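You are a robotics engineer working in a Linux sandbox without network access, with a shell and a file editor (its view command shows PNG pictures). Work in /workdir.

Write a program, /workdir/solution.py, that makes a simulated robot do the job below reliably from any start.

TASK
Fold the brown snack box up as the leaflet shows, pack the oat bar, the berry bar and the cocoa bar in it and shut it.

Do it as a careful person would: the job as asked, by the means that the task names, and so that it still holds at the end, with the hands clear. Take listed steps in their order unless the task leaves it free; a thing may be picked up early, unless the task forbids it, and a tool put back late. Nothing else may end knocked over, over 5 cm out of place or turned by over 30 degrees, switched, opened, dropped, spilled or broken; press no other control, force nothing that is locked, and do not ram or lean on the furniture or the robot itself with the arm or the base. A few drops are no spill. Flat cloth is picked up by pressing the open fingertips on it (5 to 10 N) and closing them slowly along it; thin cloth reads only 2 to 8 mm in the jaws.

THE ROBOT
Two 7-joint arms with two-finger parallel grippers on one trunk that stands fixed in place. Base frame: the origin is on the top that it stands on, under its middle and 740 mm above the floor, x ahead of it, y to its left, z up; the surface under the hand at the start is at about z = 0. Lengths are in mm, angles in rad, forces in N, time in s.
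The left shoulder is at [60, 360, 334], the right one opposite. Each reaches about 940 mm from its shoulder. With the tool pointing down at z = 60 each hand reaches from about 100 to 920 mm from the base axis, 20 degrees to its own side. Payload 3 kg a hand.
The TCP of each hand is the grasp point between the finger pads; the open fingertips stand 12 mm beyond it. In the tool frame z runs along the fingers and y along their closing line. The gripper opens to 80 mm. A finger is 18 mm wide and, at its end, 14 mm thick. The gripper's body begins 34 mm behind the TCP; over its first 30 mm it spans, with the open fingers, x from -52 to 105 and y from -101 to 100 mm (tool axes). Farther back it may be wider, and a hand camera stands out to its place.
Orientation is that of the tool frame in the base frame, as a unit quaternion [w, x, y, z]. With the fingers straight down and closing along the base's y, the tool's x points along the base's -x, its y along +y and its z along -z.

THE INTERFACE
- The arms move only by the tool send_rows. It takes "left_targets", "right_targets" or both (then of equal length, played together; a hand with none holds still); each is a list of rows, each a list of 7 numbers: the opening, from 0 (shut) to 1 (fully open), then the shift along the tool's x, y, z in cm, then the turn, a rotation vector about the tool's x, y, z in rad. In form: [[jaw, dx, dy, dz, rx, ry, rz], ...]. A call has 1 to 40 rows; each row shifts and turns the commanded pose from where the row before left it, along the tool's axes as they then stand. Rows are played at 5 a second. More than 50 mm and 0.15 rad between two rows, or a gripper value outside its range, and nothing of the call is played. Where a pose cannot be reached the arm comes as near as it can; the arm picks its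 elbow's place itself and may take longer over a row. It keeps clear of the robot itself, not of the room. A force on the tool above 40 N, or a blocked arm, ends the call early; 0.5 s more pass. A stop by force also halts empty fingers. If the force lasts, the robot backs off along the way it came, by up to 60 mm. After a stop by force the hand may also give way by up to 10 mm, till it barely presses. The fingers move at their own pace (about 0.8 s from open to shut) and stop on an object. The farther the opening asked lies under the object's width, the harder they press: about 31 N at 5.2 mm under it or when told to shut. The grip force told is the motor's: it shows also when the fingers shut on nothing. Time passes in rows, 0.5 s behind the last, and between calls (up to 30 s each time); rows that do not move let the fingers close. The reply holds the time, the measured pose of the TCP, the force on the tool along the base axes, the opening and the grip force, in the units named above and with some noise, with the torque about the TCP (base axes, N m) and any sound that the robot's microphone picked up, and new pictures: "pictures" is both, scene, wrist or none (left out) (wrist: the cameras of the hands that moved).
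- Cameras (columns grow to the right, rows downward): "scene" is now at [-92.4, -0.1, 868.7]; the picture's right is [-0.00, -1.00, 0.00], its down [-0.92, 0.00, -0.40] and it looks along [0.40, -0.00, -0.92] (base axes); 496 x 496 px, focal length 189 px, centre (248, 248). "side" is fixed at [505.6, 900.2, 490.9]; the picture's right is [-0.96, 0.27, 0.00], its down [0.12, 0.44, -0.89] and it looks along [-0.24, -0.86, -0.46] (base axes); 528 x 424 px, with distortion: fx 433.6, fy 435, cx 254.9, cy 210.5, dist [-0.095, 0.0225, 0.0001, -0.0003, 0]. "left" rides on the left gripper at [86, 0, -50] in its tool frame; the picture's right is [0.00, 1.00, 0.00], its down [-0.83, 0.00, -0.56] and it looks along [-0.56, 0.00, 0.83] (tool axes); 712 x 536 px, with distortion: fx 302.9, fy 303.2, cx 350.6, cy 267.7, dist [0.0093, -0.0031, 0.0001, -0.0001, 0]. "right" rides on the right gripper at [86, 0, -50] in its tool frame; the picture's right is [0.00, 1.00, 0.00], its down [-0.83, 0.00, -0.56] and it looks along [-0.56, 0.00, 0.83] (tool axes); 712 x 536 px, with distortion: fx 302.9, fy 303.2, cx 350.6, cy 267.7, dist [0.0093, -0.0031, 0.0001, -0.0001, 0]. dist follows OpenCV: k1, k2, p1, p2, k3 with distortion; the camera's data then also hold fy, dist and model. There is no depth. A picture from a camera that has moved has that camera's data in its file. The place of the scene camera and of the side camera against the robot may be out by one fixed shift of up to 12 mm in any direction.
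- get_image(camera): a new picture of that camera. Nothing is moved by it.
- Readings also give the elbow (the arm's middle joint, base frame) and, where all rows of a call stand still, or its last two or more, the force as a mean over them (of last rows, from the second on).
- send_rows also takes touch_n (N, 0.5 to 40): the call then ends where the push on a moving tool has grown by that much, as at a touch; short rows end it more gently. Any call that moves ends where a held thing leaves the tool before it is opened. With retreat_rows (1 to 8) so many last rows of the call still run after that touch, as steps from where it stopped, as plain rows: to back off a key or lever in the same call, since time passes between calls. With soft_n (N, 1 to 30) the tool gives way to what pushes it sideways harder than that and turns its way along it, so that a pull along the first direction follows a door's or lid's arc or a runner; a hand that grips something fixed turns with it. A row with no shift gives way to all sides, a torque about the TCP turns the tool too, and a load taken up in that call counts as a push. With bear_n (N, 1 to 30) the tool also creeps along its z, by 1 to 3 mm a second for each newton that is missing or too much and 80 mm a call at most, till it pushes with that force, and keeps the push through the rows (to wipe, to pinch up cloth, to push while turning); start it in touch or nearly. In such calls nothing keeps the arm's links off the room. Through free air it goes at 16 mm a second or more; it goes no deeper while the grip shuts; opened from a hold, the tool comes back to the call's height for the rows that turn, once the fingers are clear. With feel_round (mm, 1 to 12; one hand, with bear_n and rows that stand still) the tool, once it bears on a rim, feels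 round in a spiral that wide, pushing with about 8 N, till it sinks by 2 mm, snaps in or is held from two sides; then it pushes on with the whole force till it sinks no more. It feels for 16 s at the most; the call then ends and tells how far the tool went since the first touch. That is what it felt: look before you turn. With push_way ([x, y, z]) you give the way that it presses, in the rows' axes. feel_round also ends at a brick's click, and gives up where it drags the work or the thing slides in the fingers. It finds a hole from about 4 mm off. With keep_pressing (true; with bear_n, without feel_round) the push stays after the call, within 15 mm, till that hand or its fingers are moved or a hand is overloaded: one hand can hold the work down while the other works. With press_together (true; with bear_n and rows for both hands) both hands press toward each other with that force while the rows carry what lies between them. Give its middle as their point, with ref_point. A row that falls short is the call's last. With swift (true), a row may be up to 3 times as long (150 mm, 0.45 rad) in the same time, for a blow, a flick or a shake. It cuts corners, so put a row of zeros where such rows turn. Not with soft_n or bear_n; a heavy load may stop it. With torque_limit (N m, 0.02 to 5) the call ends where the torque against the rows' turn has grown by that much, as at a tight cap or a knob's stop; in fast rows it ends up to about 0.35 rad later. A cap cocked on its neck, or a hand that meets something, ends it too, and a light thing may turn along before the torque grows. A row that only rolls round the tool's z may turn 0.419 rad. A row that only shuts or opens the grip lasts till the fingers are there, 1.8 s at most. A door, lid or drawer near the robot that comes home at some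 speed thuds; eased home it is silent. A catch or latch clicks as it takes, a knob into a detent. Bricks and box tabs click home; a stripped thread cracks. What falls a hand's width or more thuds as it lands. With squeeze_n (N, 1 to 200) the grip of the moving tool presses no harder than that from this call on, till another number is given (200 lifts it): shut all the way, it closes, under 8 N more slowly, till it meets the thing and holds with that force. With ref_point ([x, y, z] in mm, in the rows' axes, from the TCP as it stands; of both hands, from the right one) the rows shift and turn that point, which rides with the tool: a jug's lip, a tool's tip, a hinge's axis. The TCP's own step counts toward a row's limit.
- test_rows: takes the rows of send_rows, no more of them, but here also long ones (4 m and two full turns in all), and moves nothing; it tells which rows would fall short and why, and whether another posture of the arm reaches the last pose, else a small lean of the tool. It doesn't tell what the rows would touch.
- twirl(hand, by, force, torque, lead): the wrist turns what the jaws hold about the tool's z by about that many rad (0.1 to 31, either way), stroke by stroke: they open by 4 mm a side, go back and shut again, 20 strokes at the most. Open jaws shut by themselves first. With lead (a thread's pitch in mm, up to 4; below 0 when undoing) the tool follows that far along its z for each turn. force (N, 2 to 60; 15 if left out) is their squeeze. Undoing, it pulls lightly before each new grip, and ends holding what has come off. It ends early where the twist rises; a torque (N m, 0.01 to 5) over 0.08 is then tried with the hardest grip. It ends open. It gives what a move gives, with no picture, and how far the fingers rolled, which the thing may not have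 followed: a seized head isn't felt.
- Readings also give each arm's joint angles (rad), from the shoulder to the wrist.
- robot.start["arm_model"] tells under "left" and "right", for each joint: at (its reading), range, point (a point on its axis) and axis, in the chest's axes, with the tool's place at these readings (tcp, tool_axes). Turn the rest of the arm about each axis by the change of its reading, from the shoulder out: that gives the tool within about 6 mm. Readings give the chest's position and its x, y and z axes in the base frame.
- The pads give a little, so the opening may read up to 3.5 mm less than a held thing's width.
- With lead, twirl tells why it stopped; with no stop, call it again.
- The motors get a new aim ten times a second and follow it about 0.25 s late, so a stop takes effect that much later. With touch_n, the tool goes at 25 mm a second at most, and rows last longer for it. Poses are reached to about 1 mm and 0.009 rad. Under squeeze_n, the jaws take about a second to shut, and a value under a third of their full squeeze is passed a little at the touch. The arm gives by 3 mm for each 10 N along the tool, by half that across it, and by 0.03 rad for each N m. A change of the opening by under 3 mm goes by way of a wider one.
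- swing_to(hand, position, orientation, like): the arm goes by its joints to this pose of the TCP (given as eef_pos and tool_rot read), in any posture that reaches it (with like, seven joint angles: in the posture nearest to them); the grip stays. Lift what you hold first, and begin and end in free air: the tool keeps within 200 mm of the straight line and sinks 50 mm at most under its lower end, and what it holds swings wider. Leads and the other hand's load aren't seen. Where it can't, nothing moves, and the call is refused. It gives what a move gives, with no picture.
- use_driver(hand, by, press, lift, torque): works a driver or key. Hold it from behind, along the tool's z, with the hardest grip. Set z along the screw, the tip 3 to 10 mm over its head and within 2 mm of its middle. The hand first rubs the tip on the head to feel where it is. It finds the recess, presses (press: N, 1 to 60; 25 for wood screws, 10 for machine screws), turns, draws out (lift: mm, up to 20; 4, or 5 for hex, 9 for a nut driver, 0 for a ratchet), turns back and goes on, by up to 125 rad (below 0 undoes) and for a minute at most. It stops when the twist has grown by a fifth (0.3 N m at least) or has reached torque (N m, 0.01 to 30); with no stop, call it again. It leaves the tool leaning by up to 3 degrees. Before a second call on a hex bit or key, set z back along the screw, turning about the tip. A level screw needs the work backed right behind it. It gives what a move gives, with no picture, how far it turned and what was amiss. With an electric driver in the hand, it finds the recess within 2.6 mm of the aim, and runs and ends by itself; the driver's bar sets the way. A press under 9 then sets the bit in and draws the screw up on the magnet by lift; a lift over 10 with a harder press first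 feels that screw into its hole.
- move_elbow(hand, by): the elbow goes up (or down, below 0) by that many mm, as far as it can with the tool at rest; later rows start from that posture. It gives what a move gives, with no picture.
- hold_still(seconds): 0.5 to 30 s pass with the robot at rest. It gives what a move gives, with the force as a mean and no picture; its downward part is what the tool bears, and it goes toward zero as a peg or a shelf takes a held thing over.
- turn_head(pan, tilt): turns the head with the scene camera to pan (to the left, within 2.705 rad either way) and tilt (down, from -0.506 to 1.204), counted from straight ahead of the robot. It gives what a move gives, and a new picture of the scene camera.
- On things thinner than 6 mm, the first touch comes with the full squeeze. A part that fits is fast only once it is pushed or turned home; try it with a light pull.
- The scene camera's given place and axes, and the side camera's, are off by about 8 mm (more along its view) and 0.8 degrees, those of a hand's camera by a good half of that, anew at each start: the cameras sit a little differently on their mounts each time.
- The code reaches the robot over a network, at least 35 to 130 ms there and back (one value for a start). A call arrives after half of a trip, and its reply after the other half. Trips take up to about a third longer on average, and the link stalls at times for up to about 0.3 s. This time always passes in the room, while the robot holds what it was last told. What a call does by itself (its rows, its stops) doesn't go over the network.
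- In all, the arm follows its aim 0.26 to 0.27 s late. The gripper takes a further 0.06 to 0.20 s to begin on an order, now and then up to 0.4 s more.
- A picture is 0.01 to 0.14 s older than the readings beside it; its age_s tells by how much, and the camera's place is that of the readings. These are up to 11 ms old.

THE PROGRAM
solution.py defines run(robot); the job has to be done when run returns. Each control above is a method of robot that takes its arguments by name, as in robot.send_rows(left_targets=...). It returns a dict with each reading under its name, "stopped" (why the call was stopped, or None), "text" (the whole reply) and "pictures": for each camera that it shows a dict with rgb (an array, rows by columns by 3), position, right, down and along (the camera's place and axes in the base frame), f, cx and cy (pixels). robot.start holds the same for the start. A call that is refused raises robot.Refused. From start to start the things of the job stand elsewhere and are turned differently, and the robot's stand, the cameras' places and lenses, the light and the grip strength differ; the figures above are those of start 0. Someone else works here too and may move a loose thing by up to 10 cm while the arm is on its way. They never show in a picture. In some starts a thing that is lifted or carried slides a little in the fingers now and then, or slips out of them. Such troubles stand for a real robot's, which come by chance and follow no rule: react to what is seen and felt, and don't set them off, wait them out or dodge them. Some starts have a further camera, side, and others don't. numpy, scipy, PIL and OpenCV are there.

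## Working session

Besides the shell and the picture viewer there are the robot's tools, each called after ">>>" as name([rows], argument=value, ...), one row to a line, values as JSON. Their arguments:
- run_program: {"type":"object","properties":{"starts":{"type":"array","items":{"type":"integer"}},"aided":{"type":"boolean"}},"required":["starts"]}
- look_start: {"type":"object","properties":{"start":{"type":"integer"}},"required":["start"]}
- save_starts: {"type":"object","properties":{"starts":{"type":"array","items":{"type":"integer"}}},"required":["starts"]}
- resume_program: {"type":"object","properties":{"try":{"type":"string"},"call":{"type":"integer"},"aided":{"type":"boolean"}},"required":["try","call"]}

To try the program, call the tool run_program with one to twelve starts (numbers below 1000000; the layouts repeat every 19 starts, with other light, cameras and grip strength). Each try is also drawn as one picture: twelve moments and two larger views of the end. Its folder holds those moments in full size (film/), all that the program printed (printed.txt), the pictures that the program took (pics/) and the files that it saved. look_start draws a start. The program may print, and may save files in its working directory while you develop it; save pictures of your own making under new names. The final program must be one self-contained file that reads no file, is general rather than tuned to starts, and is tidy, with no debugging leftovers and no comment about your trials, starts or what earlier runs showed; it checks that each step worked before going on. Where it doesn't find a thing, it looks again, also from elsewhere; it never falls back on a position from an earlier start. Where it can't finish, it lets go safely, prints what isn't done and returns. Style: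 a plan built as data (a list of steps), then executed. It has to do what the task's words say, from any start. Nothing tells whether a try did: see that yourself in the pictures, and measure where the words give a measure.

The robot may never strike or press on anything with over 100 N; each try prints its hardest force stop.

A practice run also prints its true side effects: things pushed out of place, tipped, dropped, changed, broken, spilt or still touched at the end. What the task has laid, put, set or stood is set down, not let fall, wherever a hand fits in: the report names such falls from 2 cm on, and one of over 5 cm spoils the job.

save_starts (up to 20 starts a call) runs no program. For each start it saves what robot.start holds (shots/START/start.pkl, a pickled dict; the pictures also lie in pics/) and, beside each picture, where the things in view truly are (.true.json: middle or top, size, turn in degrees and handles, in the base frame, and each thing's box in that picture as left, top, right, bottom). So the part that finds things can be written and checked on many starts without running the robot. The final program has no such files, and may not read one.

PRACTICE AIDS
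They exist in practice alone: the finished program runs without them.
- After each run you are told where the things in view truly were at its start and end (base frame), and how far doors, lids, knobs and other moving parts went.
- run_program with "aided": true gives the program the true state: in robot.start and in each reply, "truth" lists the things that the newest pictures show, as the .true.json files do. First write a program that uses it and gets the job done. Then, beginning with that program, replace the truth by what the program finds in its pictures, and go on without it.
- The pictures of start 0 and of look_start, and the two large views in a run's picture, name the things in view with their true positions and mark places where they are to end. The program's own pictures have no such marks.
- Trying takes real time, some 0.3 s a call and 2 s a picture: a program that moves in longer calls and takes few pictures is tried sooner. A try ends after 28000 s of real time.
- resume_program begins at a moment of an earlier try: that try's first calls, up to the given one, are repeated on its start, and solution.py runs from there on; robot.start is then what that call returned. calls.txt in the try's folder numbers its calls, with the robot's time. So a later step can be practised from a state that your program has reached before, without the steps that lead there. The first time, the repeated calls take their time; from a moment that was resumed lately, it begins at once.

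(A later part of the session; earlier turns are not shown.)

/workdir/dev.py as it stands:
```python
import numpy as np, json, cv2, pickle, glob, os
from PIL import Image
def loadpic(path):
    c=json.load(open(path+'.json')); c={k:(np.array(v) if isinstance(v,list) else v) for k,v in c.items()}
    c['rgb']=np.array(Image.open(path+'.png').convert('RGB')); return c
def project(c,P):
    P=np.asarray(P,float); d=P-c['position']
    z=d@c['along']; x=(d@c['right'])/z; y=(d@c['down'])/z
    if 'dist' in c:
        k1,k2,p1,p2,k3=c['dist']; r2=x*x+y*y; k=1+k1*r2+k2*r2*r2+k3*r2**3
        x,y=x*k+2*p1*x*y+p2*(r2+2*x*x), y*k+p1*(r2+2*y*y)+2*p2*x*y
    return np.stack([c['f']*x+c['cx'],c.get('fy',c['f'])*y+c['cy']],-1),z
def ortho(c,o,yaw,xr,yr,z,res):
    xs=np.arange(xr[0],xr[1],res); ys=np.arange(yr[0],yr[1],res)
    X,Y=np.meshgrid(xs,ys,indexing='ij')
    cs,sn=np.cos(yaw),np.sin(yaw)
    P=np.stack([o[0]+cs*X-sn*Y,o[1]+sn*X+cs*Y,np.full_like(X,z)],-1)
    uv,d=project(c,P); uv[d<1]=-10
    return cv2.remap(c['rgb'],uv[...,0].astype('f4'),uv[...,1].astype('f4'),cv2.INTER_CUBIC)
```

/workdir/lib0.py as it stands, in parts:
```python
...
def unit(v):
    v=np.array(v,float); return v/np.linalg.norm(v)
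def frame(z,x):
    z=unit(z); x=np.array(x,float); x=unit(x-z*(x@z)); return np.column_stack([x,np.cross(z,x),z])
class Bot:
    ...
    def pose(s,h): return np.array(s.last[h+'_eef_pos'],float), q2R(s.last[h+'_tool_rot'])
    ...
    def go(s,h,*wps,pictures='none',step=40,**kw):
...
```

View /workdir/pics/o8.png

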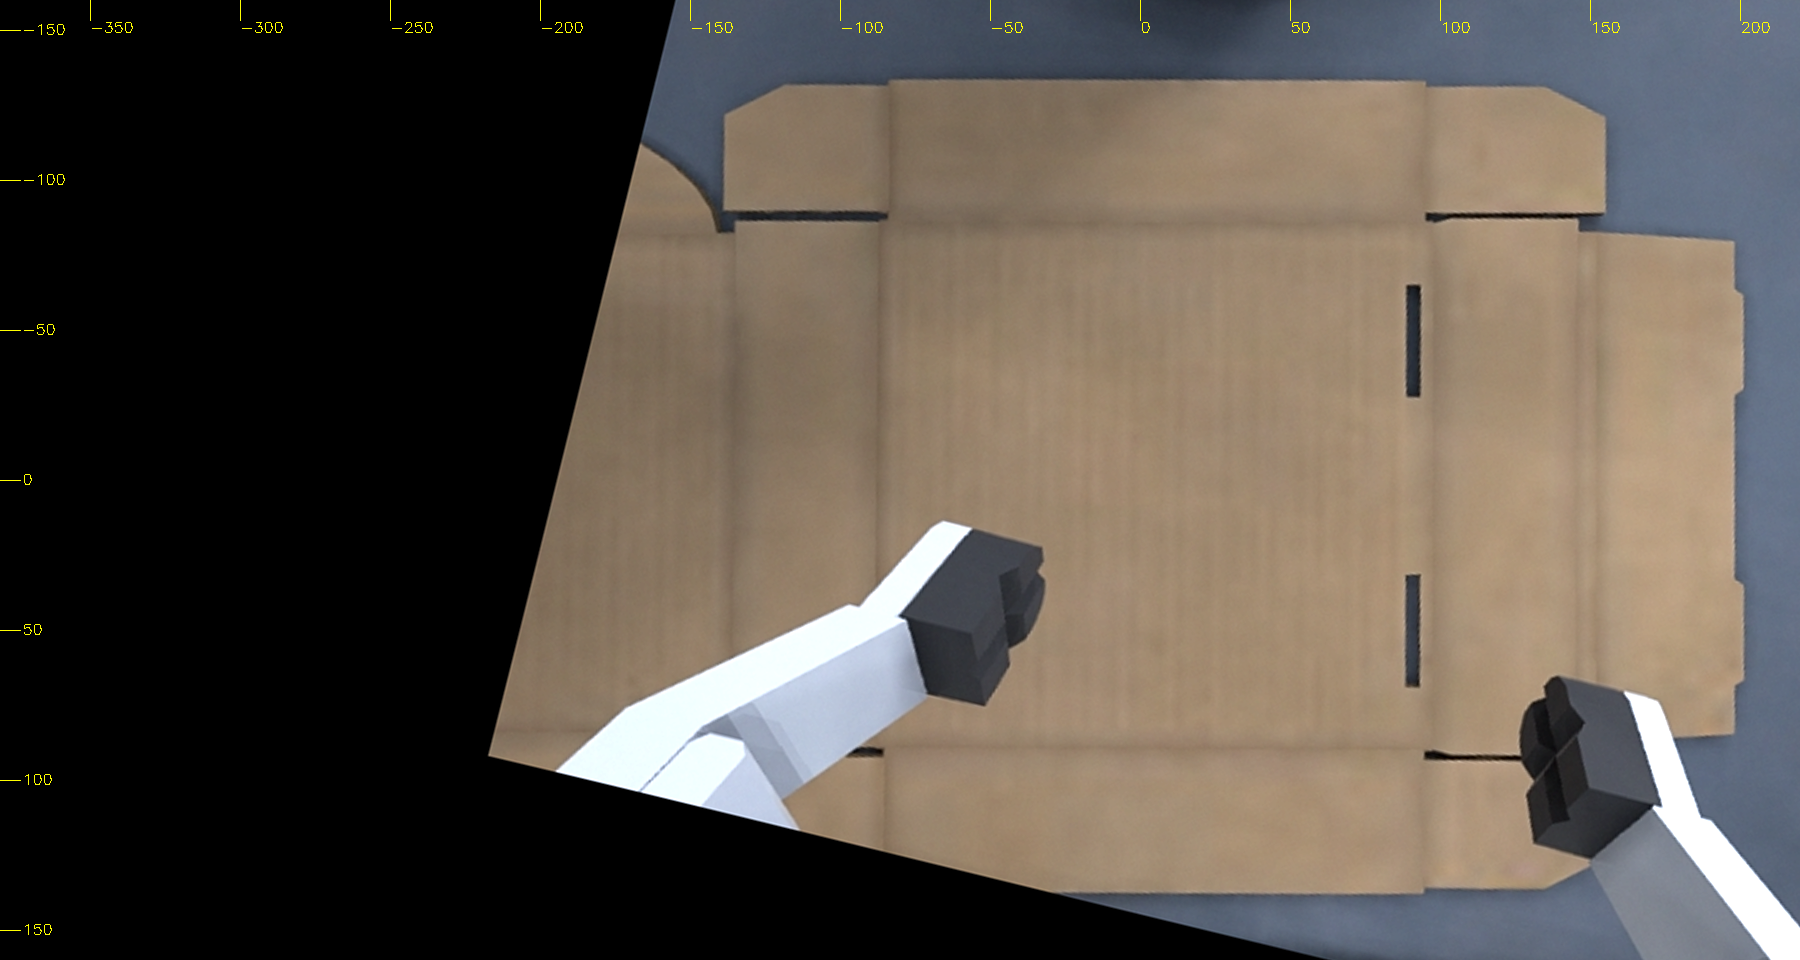

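View /workdir/pics/o9.png

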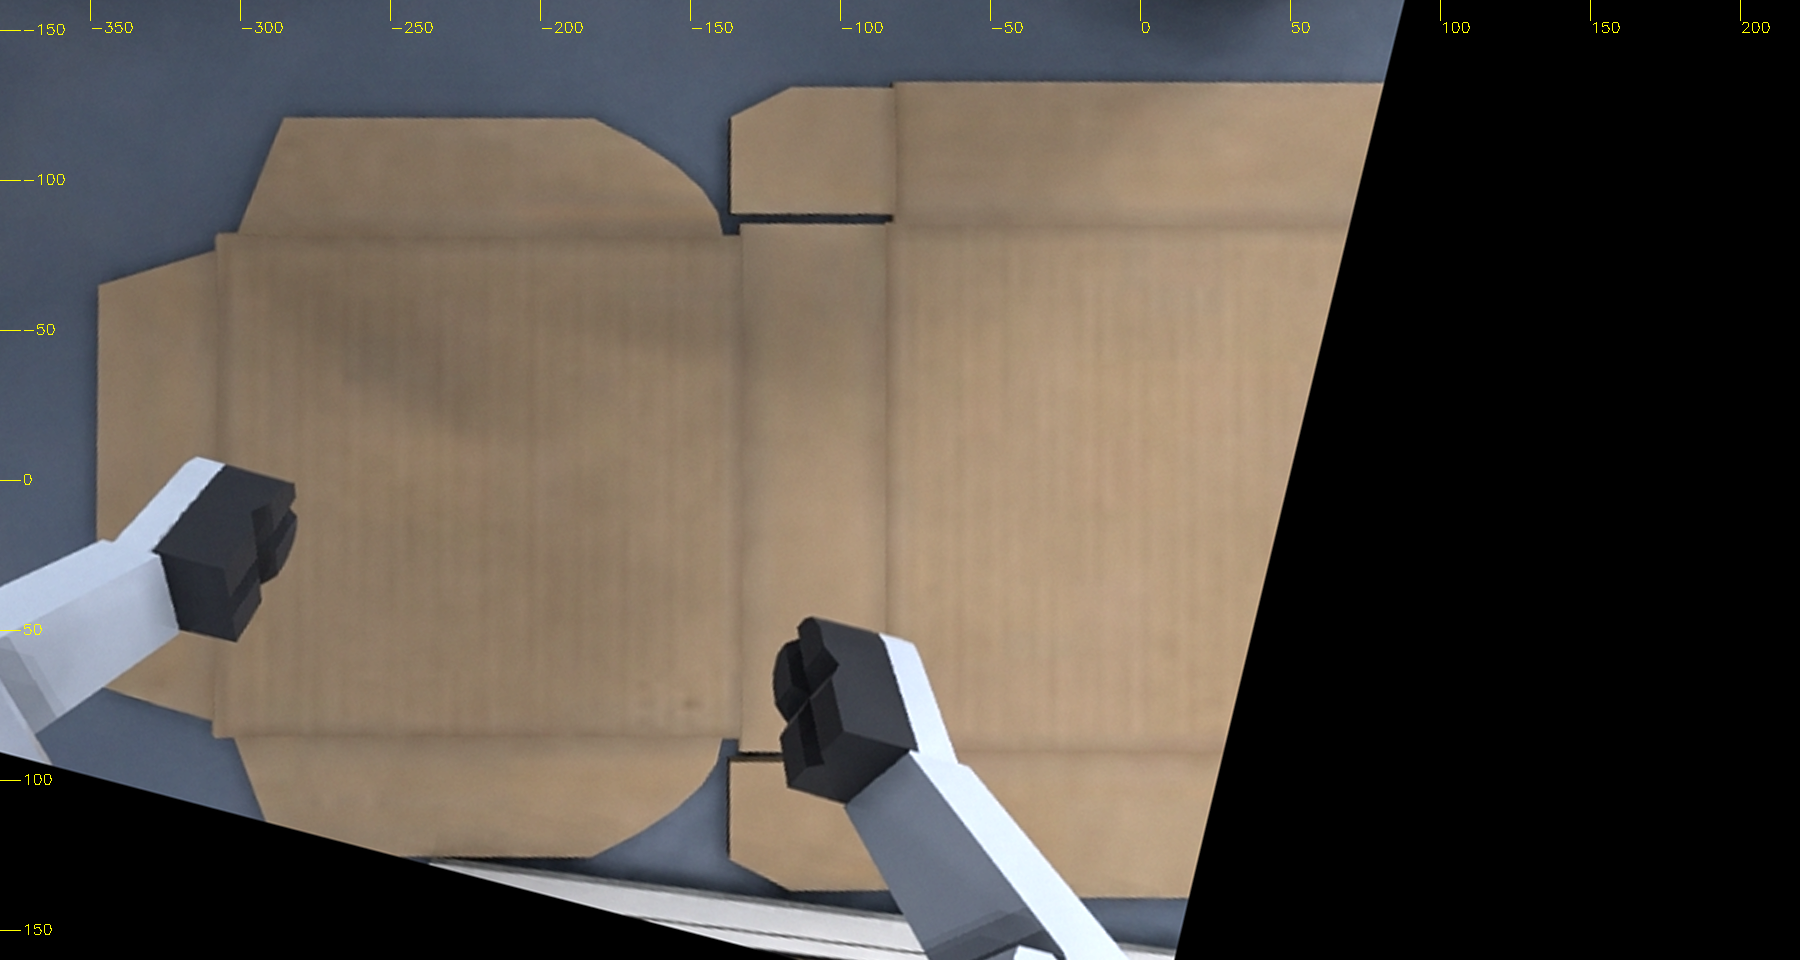

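View /workdir/pics/m.png

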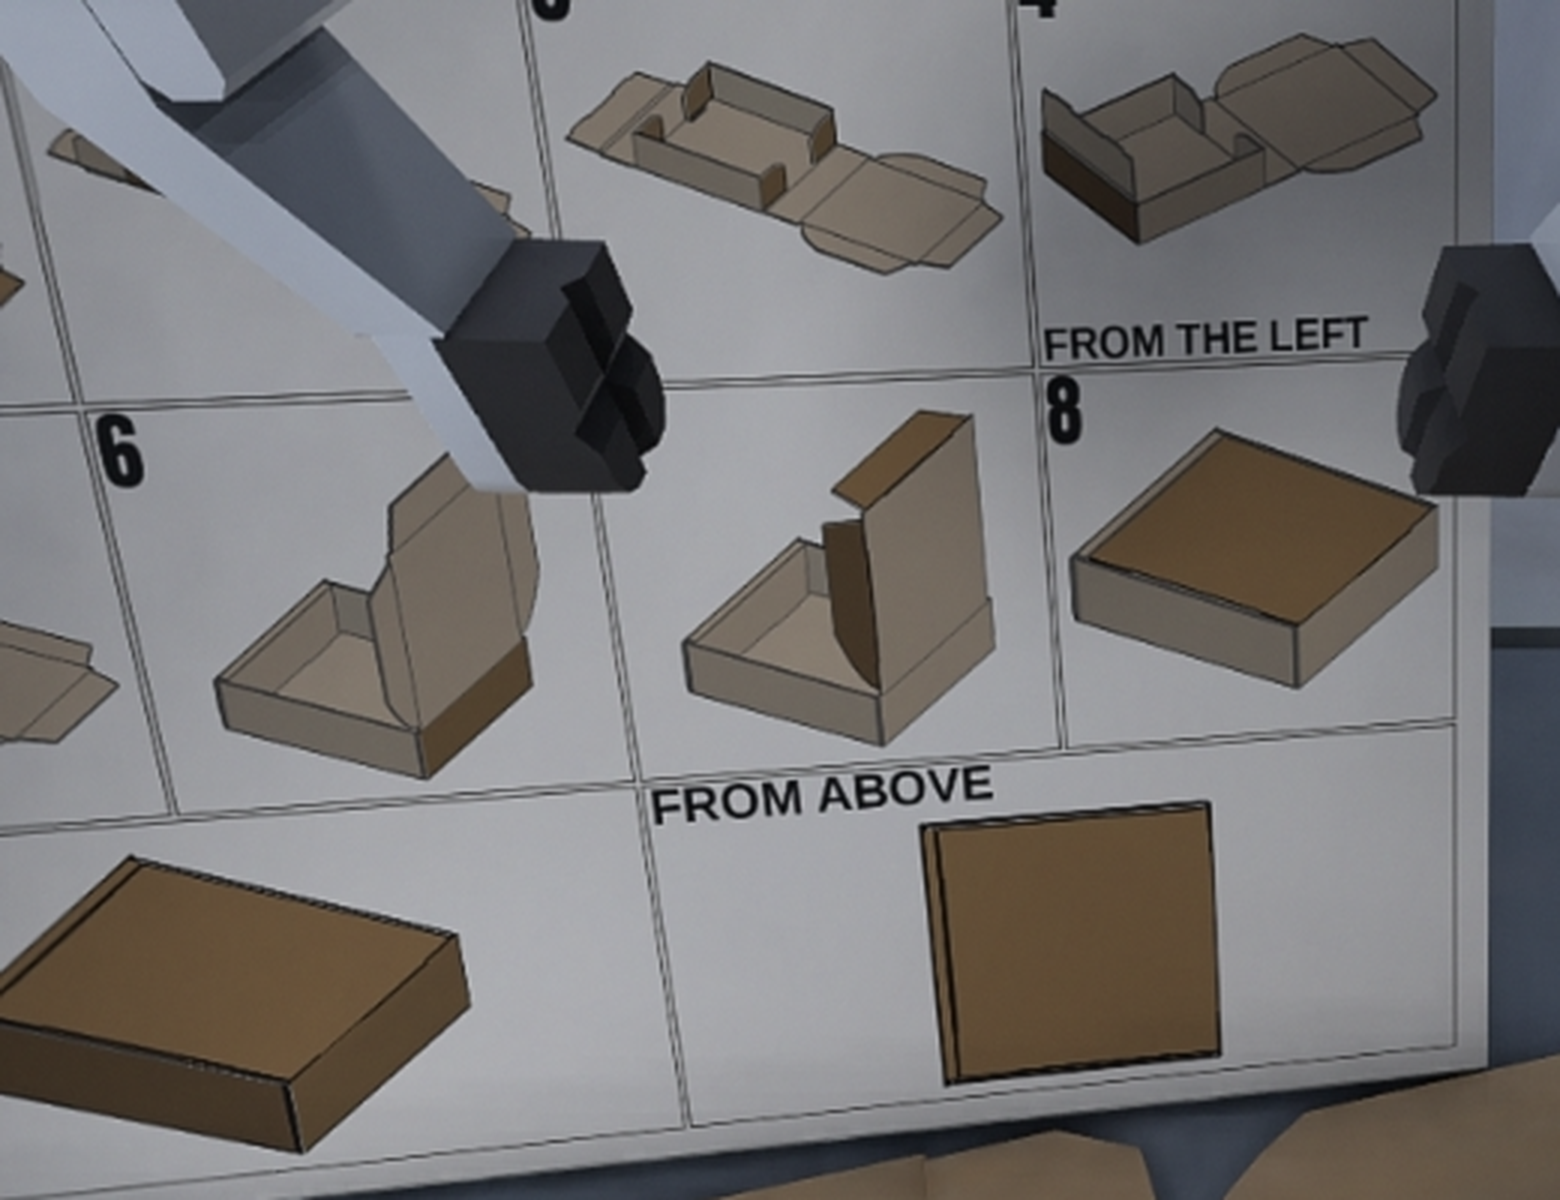

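```bash
cd /workdir; cat lib0.py > solution.py; cat >> solution.py <<'EOF'
def camlook(cam,target,up):
    # tool pose so the camera sits at cam and looks at target
    al=unit(np.array(target,float)-cam); up=np.array(up,float); dn=-unit(up-al*(up@al)); rt=np.cross(dn,al)
    C=np.column_stack([rt,dn,al]); T=np.column_stack([[0,1,0],[-0.8267,0,-0.5628],[-0.5628,0,0.8267]])
    R=C@T.T; u,_,vt=np.linalg.svd(R); R=u@vt
    return np.array(cam,float)-R@np.array([86,0,-50.]),R
def run(robot):
    b=Bot(robot)
    D=frame([0,0,-1],[-1,0,0])
    p,R=b.pose('left'); b.go('left',([p[0],p[1],400],D))
    p,R=b.pose('right'); b.go('right',([p[0],-200,400],D))
    b.go('right',([330,-200,400],D))
    # right hand looks toward +y
    Rr=frame([0,0.83,-0.56],[0,-0.56,-0.83])
    Rr=frame([0,0.83,-0.56],[0,0.56,0.83])
    Rr=frame([0,0.83,-0.56],[0,-0.56,-0.83])
    print(Rr)
    b.go('right',([330,-100,400],frame([0,0,-1],[0,-1,0])))
    r=b.go('right',([300,-40,330],Rr))
    b.go('left',([300,300,400],D))
    for i,(x,jaw) in enumerate([([-1,0,0],1),([-1,1,0],1),([0,1,0],1),([0,1,0],0),([0,-1,0],0),([-1,0,0],0)]):
        b.jaw['left']=jaw
        if i==4: b.go('left',([300,300,400],D))
        b.go('left',([300,170,260],frame([0,0,-1],x)),pictures='none')
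        robot.hold_still(seconds=1)
        robot.get_image(camera='right'); robot.get_image(camera='side')
    robot.get_image(camera='left')
EOF
```

```text
(no output)
```

>>> run_program(starts=[18], aided=true)

```text
start 18: the program ran to its end; ended at 40 s after 32 calls; force stops 0; side effects: none; picture: runs/003_start18/film.png
truly, at the start (base frame, mm): brown snack box middle [229.0, -226.0, 2.0], turned -170.0 degrees; oat bar middle [322.0, 287.0, 10.0], turned -15.0 degrees; brown snack box inside top [230.0, -227.0, 3.0], turned -170.0 degrees; berry bar middle [162.0, 143.0, 10.0], turned -146.0 degrees; cocoa bar middle [504.0, -467.0, 10.0], turned -179.0 degrees; leaflet middle [514.0, -160.0, 133.0], turned -90.0 degrees; brown snack box left lid wing middle [368.0, -433.0, 2.0], turned to 0.0 degrees (shut 90.0, open 0.0); brown snack box left back ear middle [358.0, -320.0, 2.0], turned to 0.0 degrees (shut 90.0, open 0.0); battery pack middle [500.0, 170.0, 13.0], turned -168.0 degrees; brown snack box left side middle [338.0, -207.0, 2.0], turned to 0.0 degrees (shut 90.0, open 0.0); brown snack box lid middle [268.0, -448.0, 2.0], turned to 0.0 degrees (shut 90.0, open 0.0); brown snack box back wall middle [249.0, -339.0, 2.0], turned to -0.0 degrees (shut 90.0, open 0.0); brown snack box lid flap middle [287.0, -551.0, 2.0], turned to 0.0 degrees (shut 90.0, open 0.0); charging chart middle [761.0, -150.0, 133.0], turned 90.0 degrees; brown snack box left front ear middle [317.0, -91.0, 2.0], turned to -0.0 degrees (shut 90.0, open 0.0); brown snack box right lid wing middle [170.0, -468.0, 2.0], turned to 0.0 degrees (shut 90.0, open 0.0)
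truly, at the end (base frame, mm): brown snack box middle [229.0, -226.0, 2.0], turned -170.0 degrees; oat bar middle [322.0, 287.0, 10.0], turned -15.0 degrees; brown snack box inside top [230.0, -227.0, 3.0], turned -170.0 degrees; berry bar middle [162.0, 143.0, 10.0], turned -146.0 degrees; cocoa bar middle [504.0, -467.0, 10.0], turned -179.0 degrees; battery pack middle [500.0, 170.0, 13.0], turned -168.0 degrees; brown snack box left front ear middle [317.0, -91.0, 2.0], turned to -0.0 degrees (shut 90.0, open 0.0); brown snack box inner wall middle [200.0, -60.0, 2.0], turned to 0.0 degrees (shut 90.0, open 0.0); leaflet middle [514.0, -160.0, 133.0], turned -90.0 degrees; brown snack box wall top middle [205.0, -86.0, 2.0], turned to -0.0 degrees (shut 90.0, open 0.0); brown snack box front wall middle [209.0, -112.0, 2.0], turned to -0.0 degrees (shut 90.0, open 0.0); brown snack box left side middle [338.0, -207.0, 2.0], turned to 0.0 degrees (shut 90.0, open 0.0); brown snack box right front ear middle [101.0, -129.0, 2.0], turned to -0.0 degrees (shut 90.0, open 0.0); brown snack box right side middle [121.0, -245.0, 2.0], turned to 0.0 degrees (shut 90.0, open 0.0); brown snack box left back ear middle [358.0, -320.0, 2.0], turned to 0.0 degrees (shut 90.0, open 0.0); brown snack box back wall middle [249.0, -339.0, 2.0], turned to -0.0 degrees (shut 90.0, open 0.0)
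truly, parts that move: brown snack box left lid wing turns from 90 (shut) to 0 (open) degrees: 0 at the start, 0 to 0 on the way, 0 at the end; brown snack box left back ear turns from 90 (shut) to 0 (open) degrees: 0 at the start, 0 to 0 on the way, 0 at the end; brown snack box left side turns from 90 (shut) to 0 (open) degrees: 0 at the start, 0 to 0 on the way, 0 at the end; brown snack box lid turns from 90 (shut) to 0 (open) degrees: 0 at the start, 0 to 0 on the way, 0 at the end; brown snack box back wall turns from 90 (shut) to 0 (open) degrees: -0 at the start, -0 to -0 on the way, -0 at the end; brown snack box lid flap turns from 90 (shut) to 0 (open) degrees: 0 at the start, 0 to 0 on the way, 0 at the end; brown snack box left front ear turns from 90 (shut) to 0 (open) degrees: -0 at the start, -0 to -0 on the way, -0 at the end; brown snack box right lid wing turns from 90 (shut) to 0 (open) degrees: 0 at the start, 0 to 0 on the way, 0 at the end
left err [ 0.9 -0.2 -0.9] [0. 0. 0.] [0.407, 0.037, 0.119, 1.85, -0.005, 1.255, 0.527]
right err [-0.8  0.  -1.4] [-0.002  0.     0.   ] [0.099, -0.3, 0.227, 2.213, 0.068, 1.222, 0.295]
right err [-0.2 -0.8  1.3] [0.    0.002 0.   ] [0.215, -0.822, 0.246, 2.588, 0.183, 1.363, 0.346]
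[[ 0.         -1.          0.        ]
 [-0.55930131  0.          0.82896444]
 [-0.82896444 -0.         -0.55930131]]
right err [0.4 0.3 0.2] [ 0.003  0.    -0.003] [0.641, -0.581, 0.105, 2.452, 0.061, 1.269, -0.859]
right err [-0.1  0.8  0.7] [-0.001  0.007 -0.002] [1.339, -0.763, -0.471, 2.918, 1.141, 0.293, -1.731]
left err [1.3 0.9 0.1] [-0.002  0.002  0.   ] [0.319, -1.04, -0.056, 2.714, -0.047, 1.466, 0.295]
left err [-1.1  0.8  0.1] [ 0.006 -0.002  0.   ] [0.475, -0.712, 0.215, 2.902, 0.169, 0.949, 0.541]
left err [-1.3 -0.7  1.4] [-0.002  0.001 -0.007] [0.632, -0.703, 0.045, 2.904, 0.038, 0.939, -0.148]
left err [-1.2 -0.6 -0.4] [0.    0.003 0.003] [0.798, -0.705, -0.138, 2.908, -0.108, 0.935, -0.812]
left err [ 0.6  0.2 -0.6] [0.    0.003 0.007] [0.794, -0.702, -0.14, 2.906, -0.108, 0.934, -0.812]
left err [ 0.6 -0.7  0.9] [-0.004  0.004 -0.002] [0.225, -1.04, 0.014, 2.714, 0.014, 1.464, 0.23]
left err [-0.8  2.  -1.5] [0.001 0.01  0.   ] [-0.005, -0.876, 0.719, 2.875, 0.597, 1.091, 1.768]
left err [ 0.1 -1.2  0.1] [-0.004 -0.002 -0.002] [0.311, -0.738, 0.393, 2.894, 0.321, 0.972, 0.421]
```

```bash
cd /workdir; ls runs/003_start18/pics | grep png; cat > mont.py <<'EOF'
import sys
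from PIL import Image, ImageDraw
import glob
def mont(files,out='pics/m.png',cols=3,rot=True,scale=1.0):
    ims=[]
    for f in files:
        im=Image.open(f).convert('RGB')
        if rot and ('left' in f or 'right' in f): im=im.rotate(180)
        if scale!=1: im=im.resize((int(im.width*scale),int(im.height*scale)),Image.LANCZOS)
        ImageDraw.Draw(im).text((3,3),f.split('/')[-1],fill=(255,255,0)); ims.append(im)
    w=max(i.width for i in ims); h=max(i.height for i in ims)
    W=Image.new('RGB',(w*min(cols,len(ims)),h*((len(ims)+cols-1)//cols)))
    for i,m in enumerate(ims): W.paste(m,((i%cols)*w,(i//cols)*h))
    W.save(out)
if __name__=='__main__':
    a=sys.argv[1:]; kw={}
    while a[0].startswith('-'):
        k=a.pop(0)
        if k=='-c': kw['cols']=int(a.pop(0))
        if k=='-s': kw['scale']=float(a.pop(0))
        if k=='-o': kw['out']=a.pop(0)
        if k=='-n': kw['rot']=False
    mont(a,**kw)
EOF
python3 mont.py -c 3 -s 0.9 $(ls runs/003_start18/pics/*right.png | tail -n +2)
```

```text
000_left.png
000_right.png
000_scene.png
000_side.png
011_right.png
012_side.png
016_right.png
017_side.png
020_right.png
021_side.png
025_right.png
026_side.png
031_right.png
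032_side.png
036_right.png
037_side.png
038_left.png
```

View /workdir/pics/m.png

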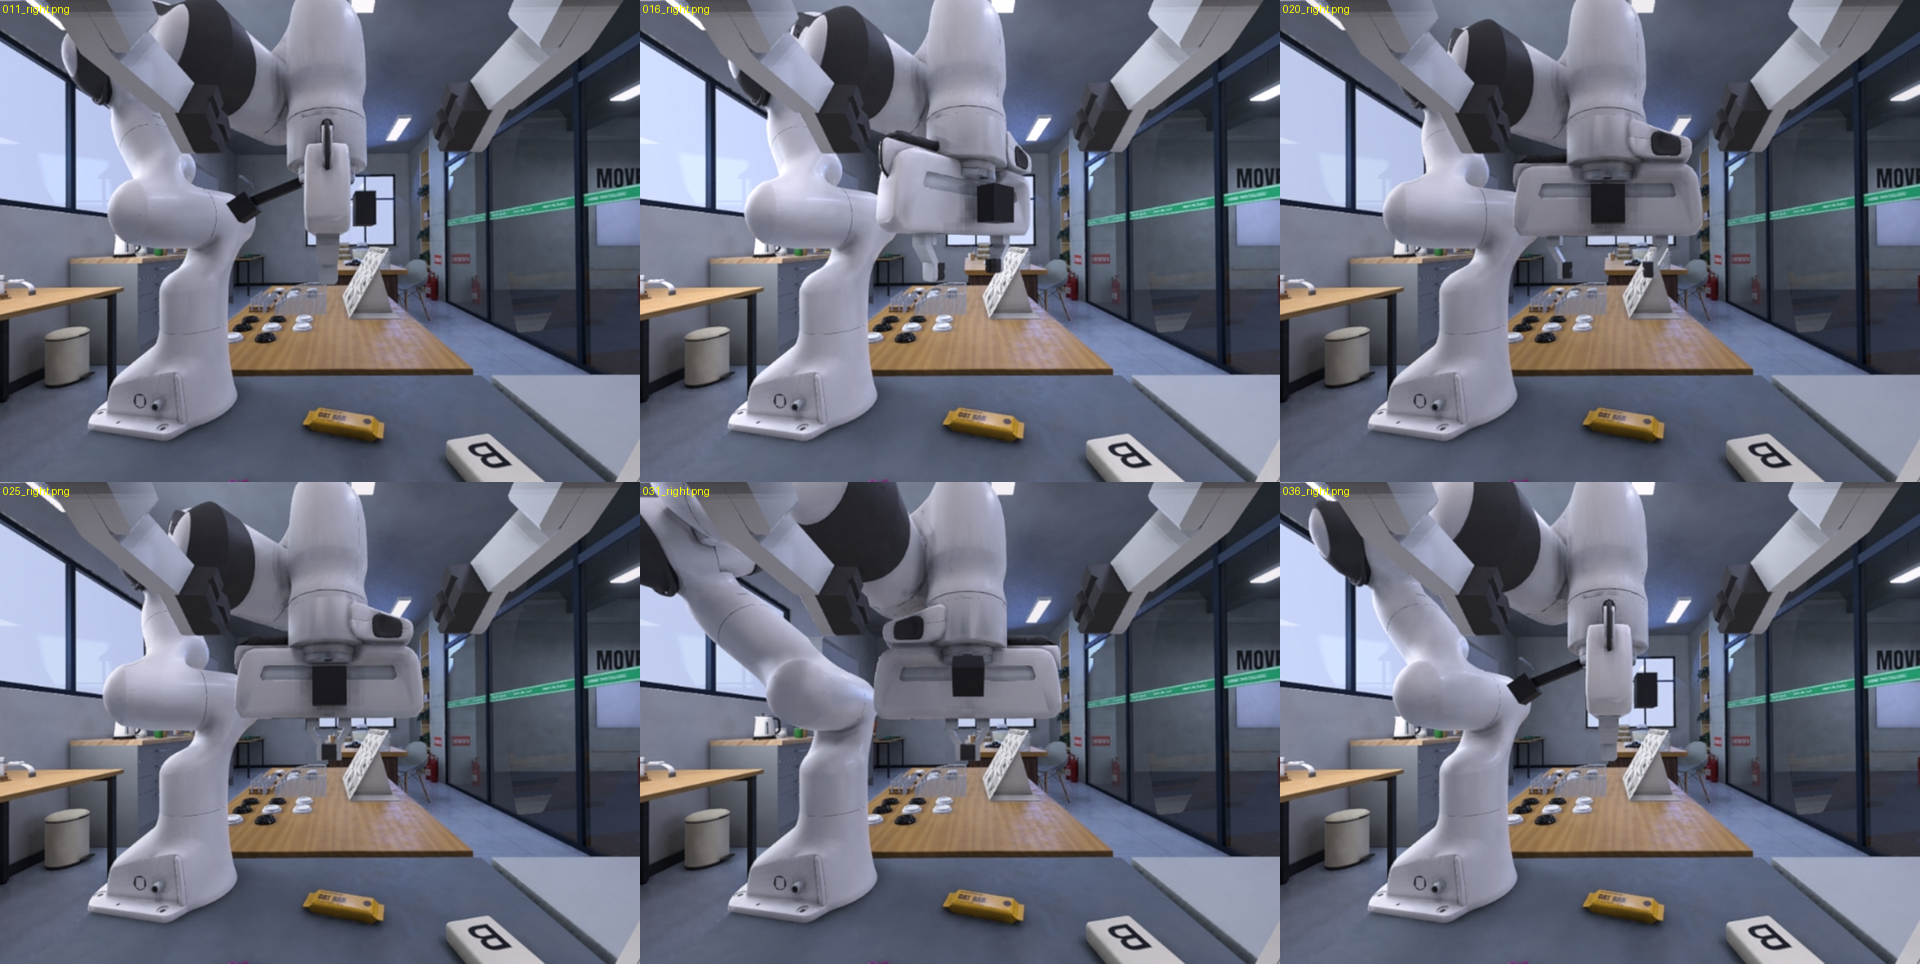

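```bash
cd /workdir; python3 -c "
from dev import *
d='runs/003_start18/pics/'
outs=[]
for n,y in ((36,170-0),(20,170),(31,170)):
    c=loadpic(d+f'0{n}_right')
    xs=np.arange(-130,130,.25); zs=np.arange(230,-30,-.25)
    X,Z=np.meshgrid(xs,zs)
    P=np.stack([300+X,np.full_like(X,y),260+Z],-1)
    uv,_=project(c,P); im=cv2.remap(c['rgb'],uv[...,0].astype('f4'),uv[...,1].astype('f4'),cv2.INTER_CUBIC)
    for x in range(-120,130,20): cv2.line(im,((x+130)*4,0),((x+130)*4,1040),(255,255,0),1); cv2.putText(im,str(x),((x+130)*4,15),0,.5,(255,0,0))
    for z in range(-20,230,20): cv2.line(im,(0,(230-z)*4),(1040,(230-z)*4),(255,255,0),1); cv2.putText(im,str(z),(0,(230-z)*4),0,.5,(255,0,0))
    outs.append(im)
Image.fromarray(np.hstack(outs[:2])).save('pics/m.png')
c=loadpic('runs/002_start10/pics/007_right')
im=ortho(c,(0,0),0,(-150,450),(-550,550),0,2/3)
for x in range(-150,450,50): cv2.line(im,(0,int((x+150)*1.5)),(2000,int((x+150)*1.5)),(255,255,0)); cv2.putText(im,str(x),(22,int((x+150)*1.5)+4),0,.5,(255,0,0))
for y in range(-550,550,50): cv2.line(im,(int((y+550)*1.5),0),(int((y+550)*1.5),2000),(255,255,0)); cv2.putText(im,str(y),(int((y+550)*1.5),32),0,.5,(255,0,0))
Image.fromarray(im).save('pics/m2.png')
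"
```

```text
(no output)
```

View /workdir/pics/m.png

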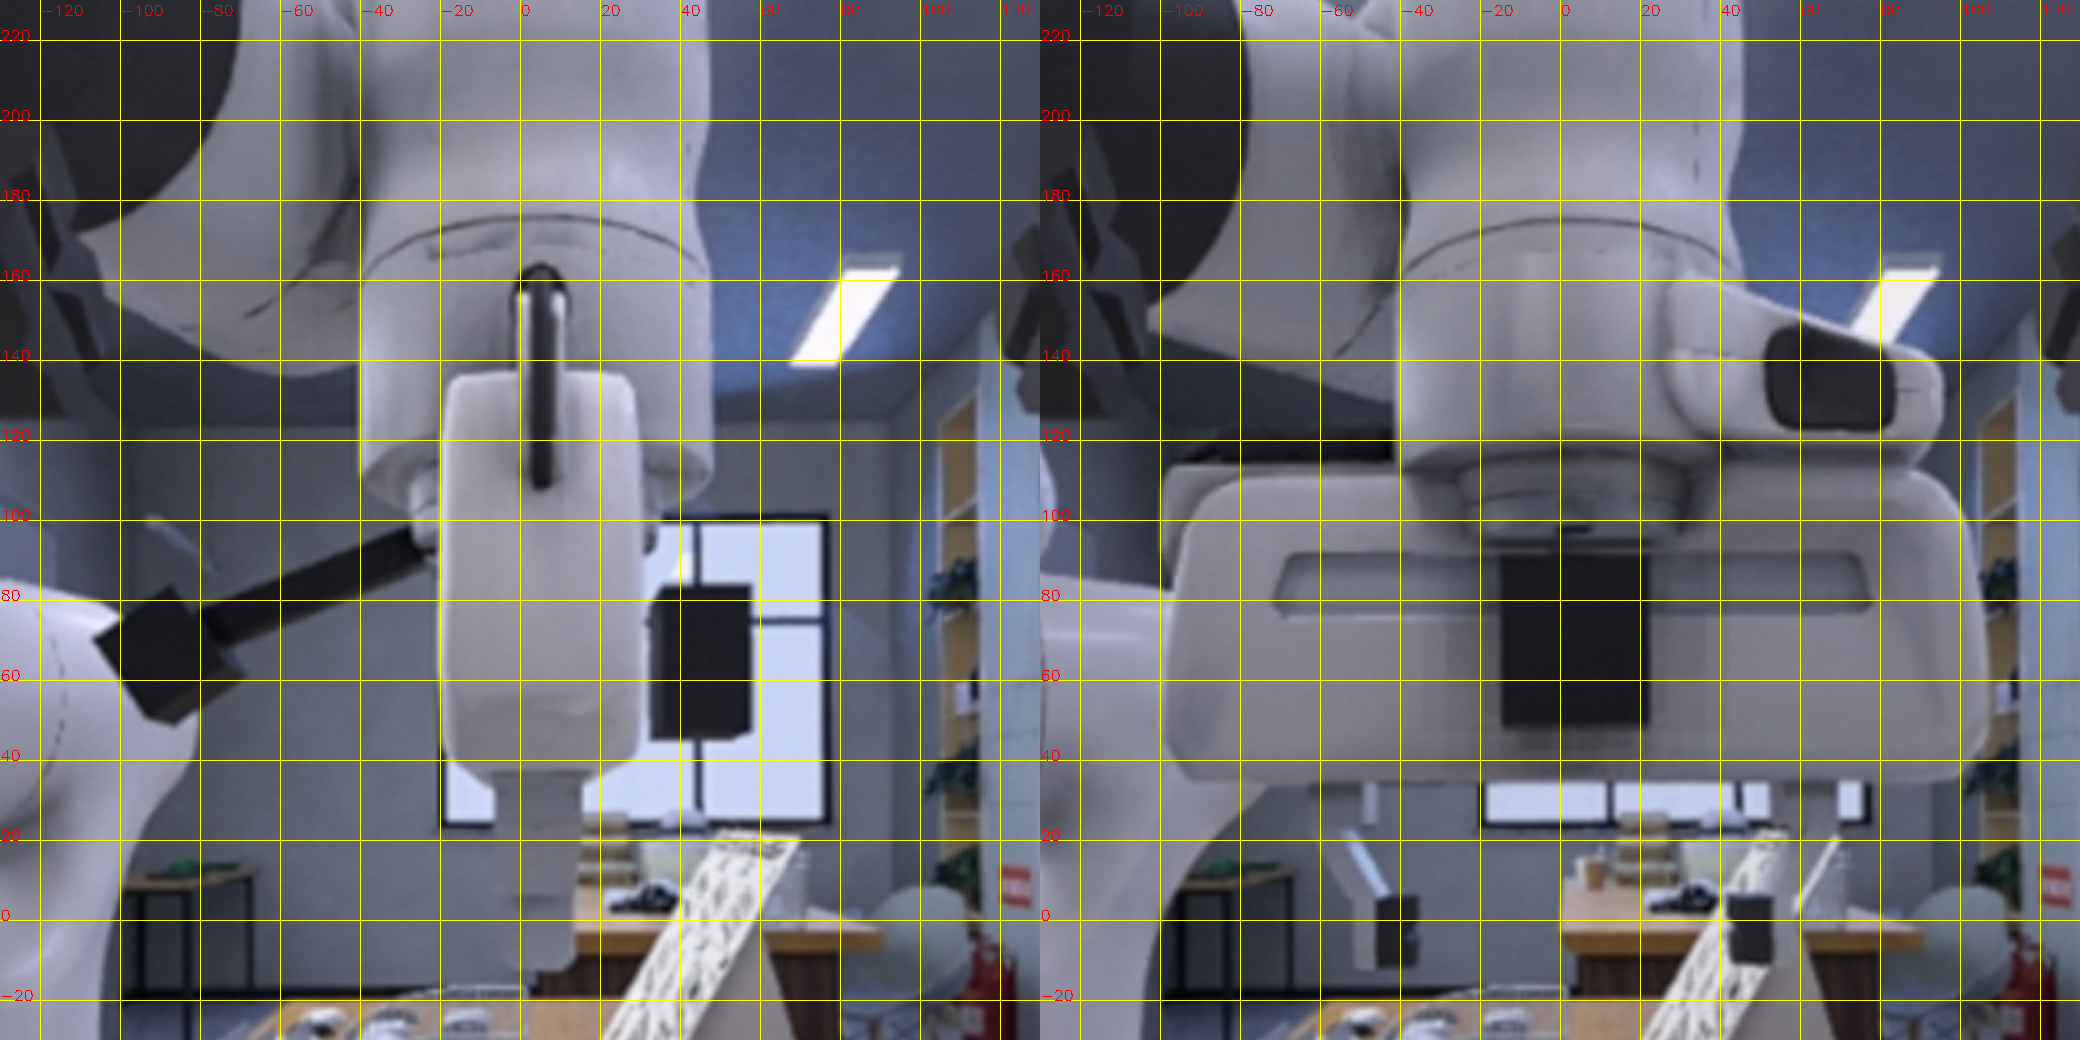

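View /workdir/pics/m2.png

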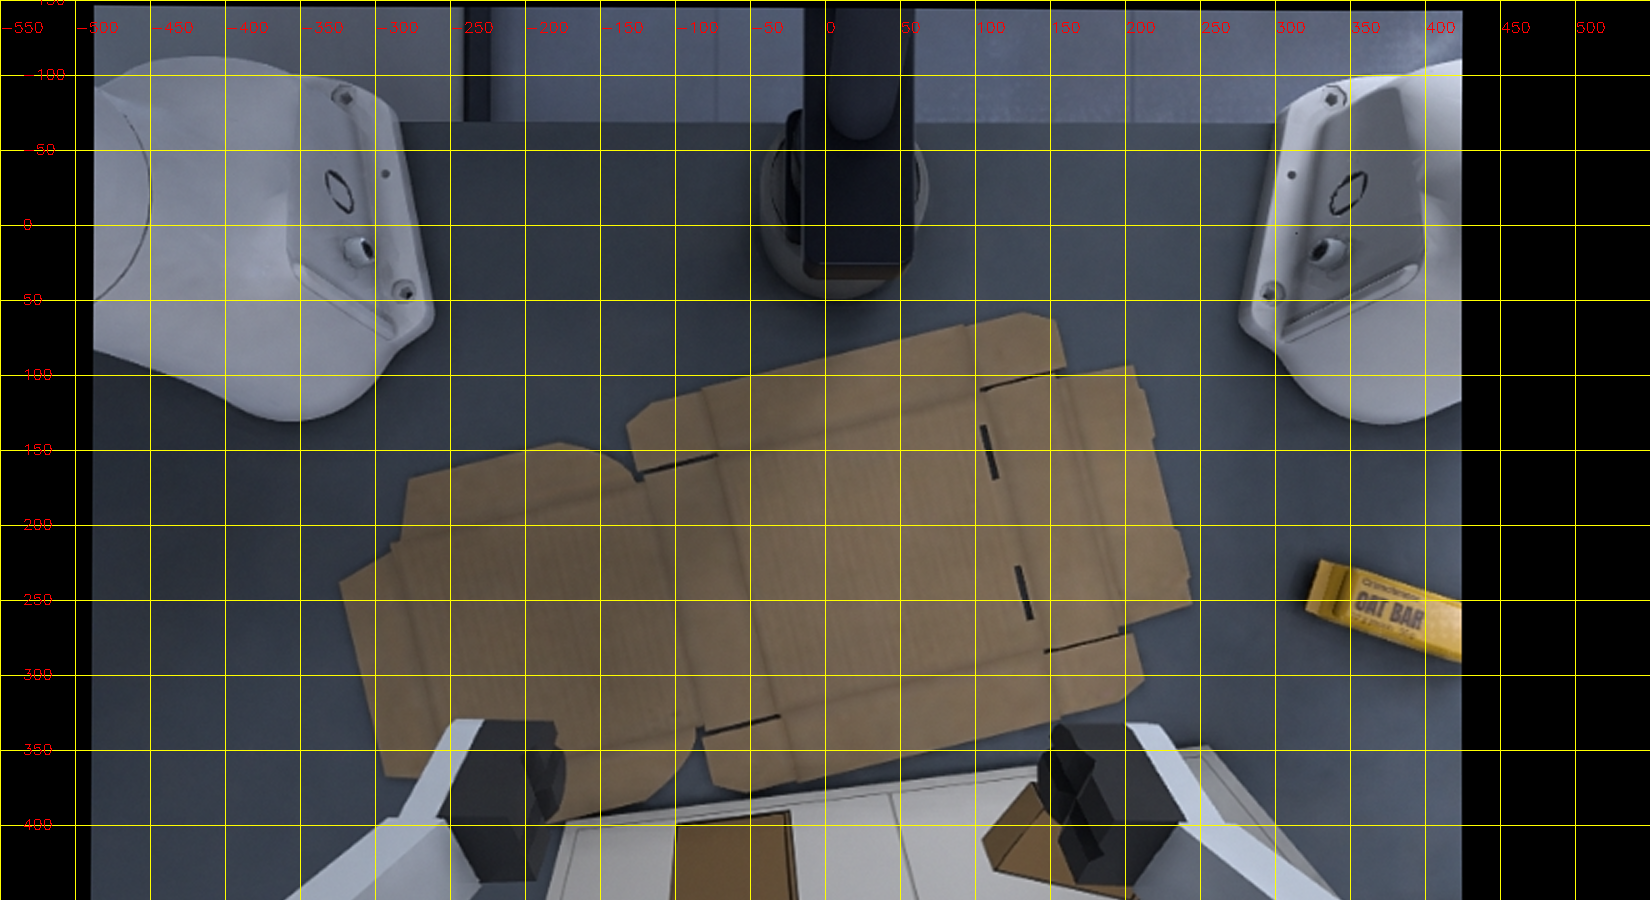

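```bash
cd /workdir; cat > lib0.py <<'EOF'
import numpy as np, json, math
from scipy.spatial.transform import Rotation as Rot
np.set_printoptions(suppress=True,precision=2,linewidth=200)
def q2R(q): return Rot.from_quat([q[1],q[2],q[3],q[0]]).as_matrix()
def R2q(R):
    q=Rot.from_matrix(R).as_quat(); return [float(q[3]),float(q[0]),float(q[1]),float(q[2])]
def unit(v):
    v=np.array(v,float); return v/np.linalg.norm(v)
def frame(z,x):
    z=unit(z); x=np.array(x,float); x=unit(x-z*(x@z)); return np.column_stack([x,np.cross(z,x),z])
def rot(axis,deg): return Rot.from_rotvec(unit(axis)*math.radians(deg)).as_matrix()
def Rz(deg): return rot([0,0,1],deg)
def down(deg): return frame([0,0,-1],[math.cos(math.radians(deg)),math.sin(math.radians(deg)),0])
class Bot:
    def __init__(s,robot):
        s.r=robot; s.last=robot.start
        s.jaw={h:min(1.0,max(0.0,robot.start[h+'_width']/80)) for h in ('left','right')}
        for h in s.jaw:
            if s.jaw[h]<0.06: s.jaw[h]=0.0
        s.cmd={h:s.pose(h) for h in ('left','right')}
        s.things={}
        s.note(robot.start)
    def note(s,r):
        for t in r.get('truth') or []: s.things[t['name'].replace('brown snack box','B').strip()]=t
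    def pose(s,h): return np.array(s.last[h+'_eef_pos'],float), q2R(s.last[h+'_tool_rot'])
    def rows(s,h,wps,step=40,astep=0.14):
        p,R=s.cmd[h]; out=[]
        for (p1,R1) in wps:
            p1=np.array(p1,float)
            rv=Rot.from_matrix(R.T@R1).as_rotvec()
            n=max(1,int(math.ceil(max(np.linalg.norm(p1-p)/step,np.linalg.norm(rv)/astep))))
            dp=(p1-p)/n
            for i in range(n):
                out.append([s.jaw[h]]+list(R.T@dp/10)+list(rv/n))
                R=R@Rot.from_rotvec(rv/n).as_matrix()
            p=p1
        return [[float(x) for x in r] for r in out]
    def go(s,h,*wps,pictures='none',step=40,still=0,say=True,**kw):
        rows=s.rows(h,wps,step)+[[s.jaw[h],0,0,0,0,0,0]]*still
        for i in range(0,len(rows),40):
            s.last=s.r.send_rows(**{h+'_targets':rows[i:i+40]},pictures=pictures if i+40>=len(rows) else 'none',**kw)
            if s.last['stopped']: print('STOP',s.last['stopped']); break
        s.note(s.last)
        p,R=s.pose(h)
        s.cmd[h]=(np.array(wps[-1][0],float),wps[-1][1]) if not s.last['stopped'] else (p,R)
        if say: print(h,'at',p,'err',p-wps[-1][0],np.round(Rot.from_matrix(R.T@wps[-1][1]).as_rotvec()*57.3,1),'F',s.last[h+'_contact_force'],'w',s.last[h+'_width'],'q',np.array(s.last[h+'_joint angles']))
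        for l in s.last['text'].split('\n'):
            if not l.startswith(('left_','right_','clock','chest','head','left joints','right joints')): print('   >',l)
        return s.last
    def look(s,cam):
        r=s.r.get_image(camera=cam); s.note(r)
        print('  see',cam,[(t['name'].replace('brown snack box','B'),t.get('now',(t['centre'],t['yaw'],t.get('tilt')) if 'yaw' in t and 'centre' in t else '')) for t in r.get('truth') or [] if 'snack' in t['name'] and 'inside' not in t['name']])
        return r
    def box(s):
        t=s.things['B']; return np.array(t['centre'][:2]+[0.0]),(t['yaw']+360)%360-180
EOF
cat lib0.py > solution.py; cat >> solution.py <<'EOF'
def run(robot):
    b=Bot(robot)
    D=down(180)
    p,R=b.pose('left'); b.go('left',([p[0],p[1],380],D),([350,330,380],D))
    p,R=b.pose('right'); b.go('right',([p[0],p[1],380],D),([300,-150,380],D))
    c,a=b.box(); print(c,a)
    g=c+Rz(a)@[0,-30,0]
    b.go('right',(g+[0,0,100],down(180+a)),(g+[0,0,22],down(180+a)))
    for z in (17,16,15,14,13,12,11,10):
        b.go('right',(g+[0,0,z],down(180+a)),still=3)
    t=np.array([220,0,10.])
    b.go('right',((g+t)/2*[1,1,0]+[0,0,10],down(180+a/2)),step=10)
    b.go('right',(t,D),step=10,still=3)
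    b.go('right',(t+[0,0,150],D),still=3)
    b.look('right'); b.look('scene')
EOF
```

```text
(no output)
```

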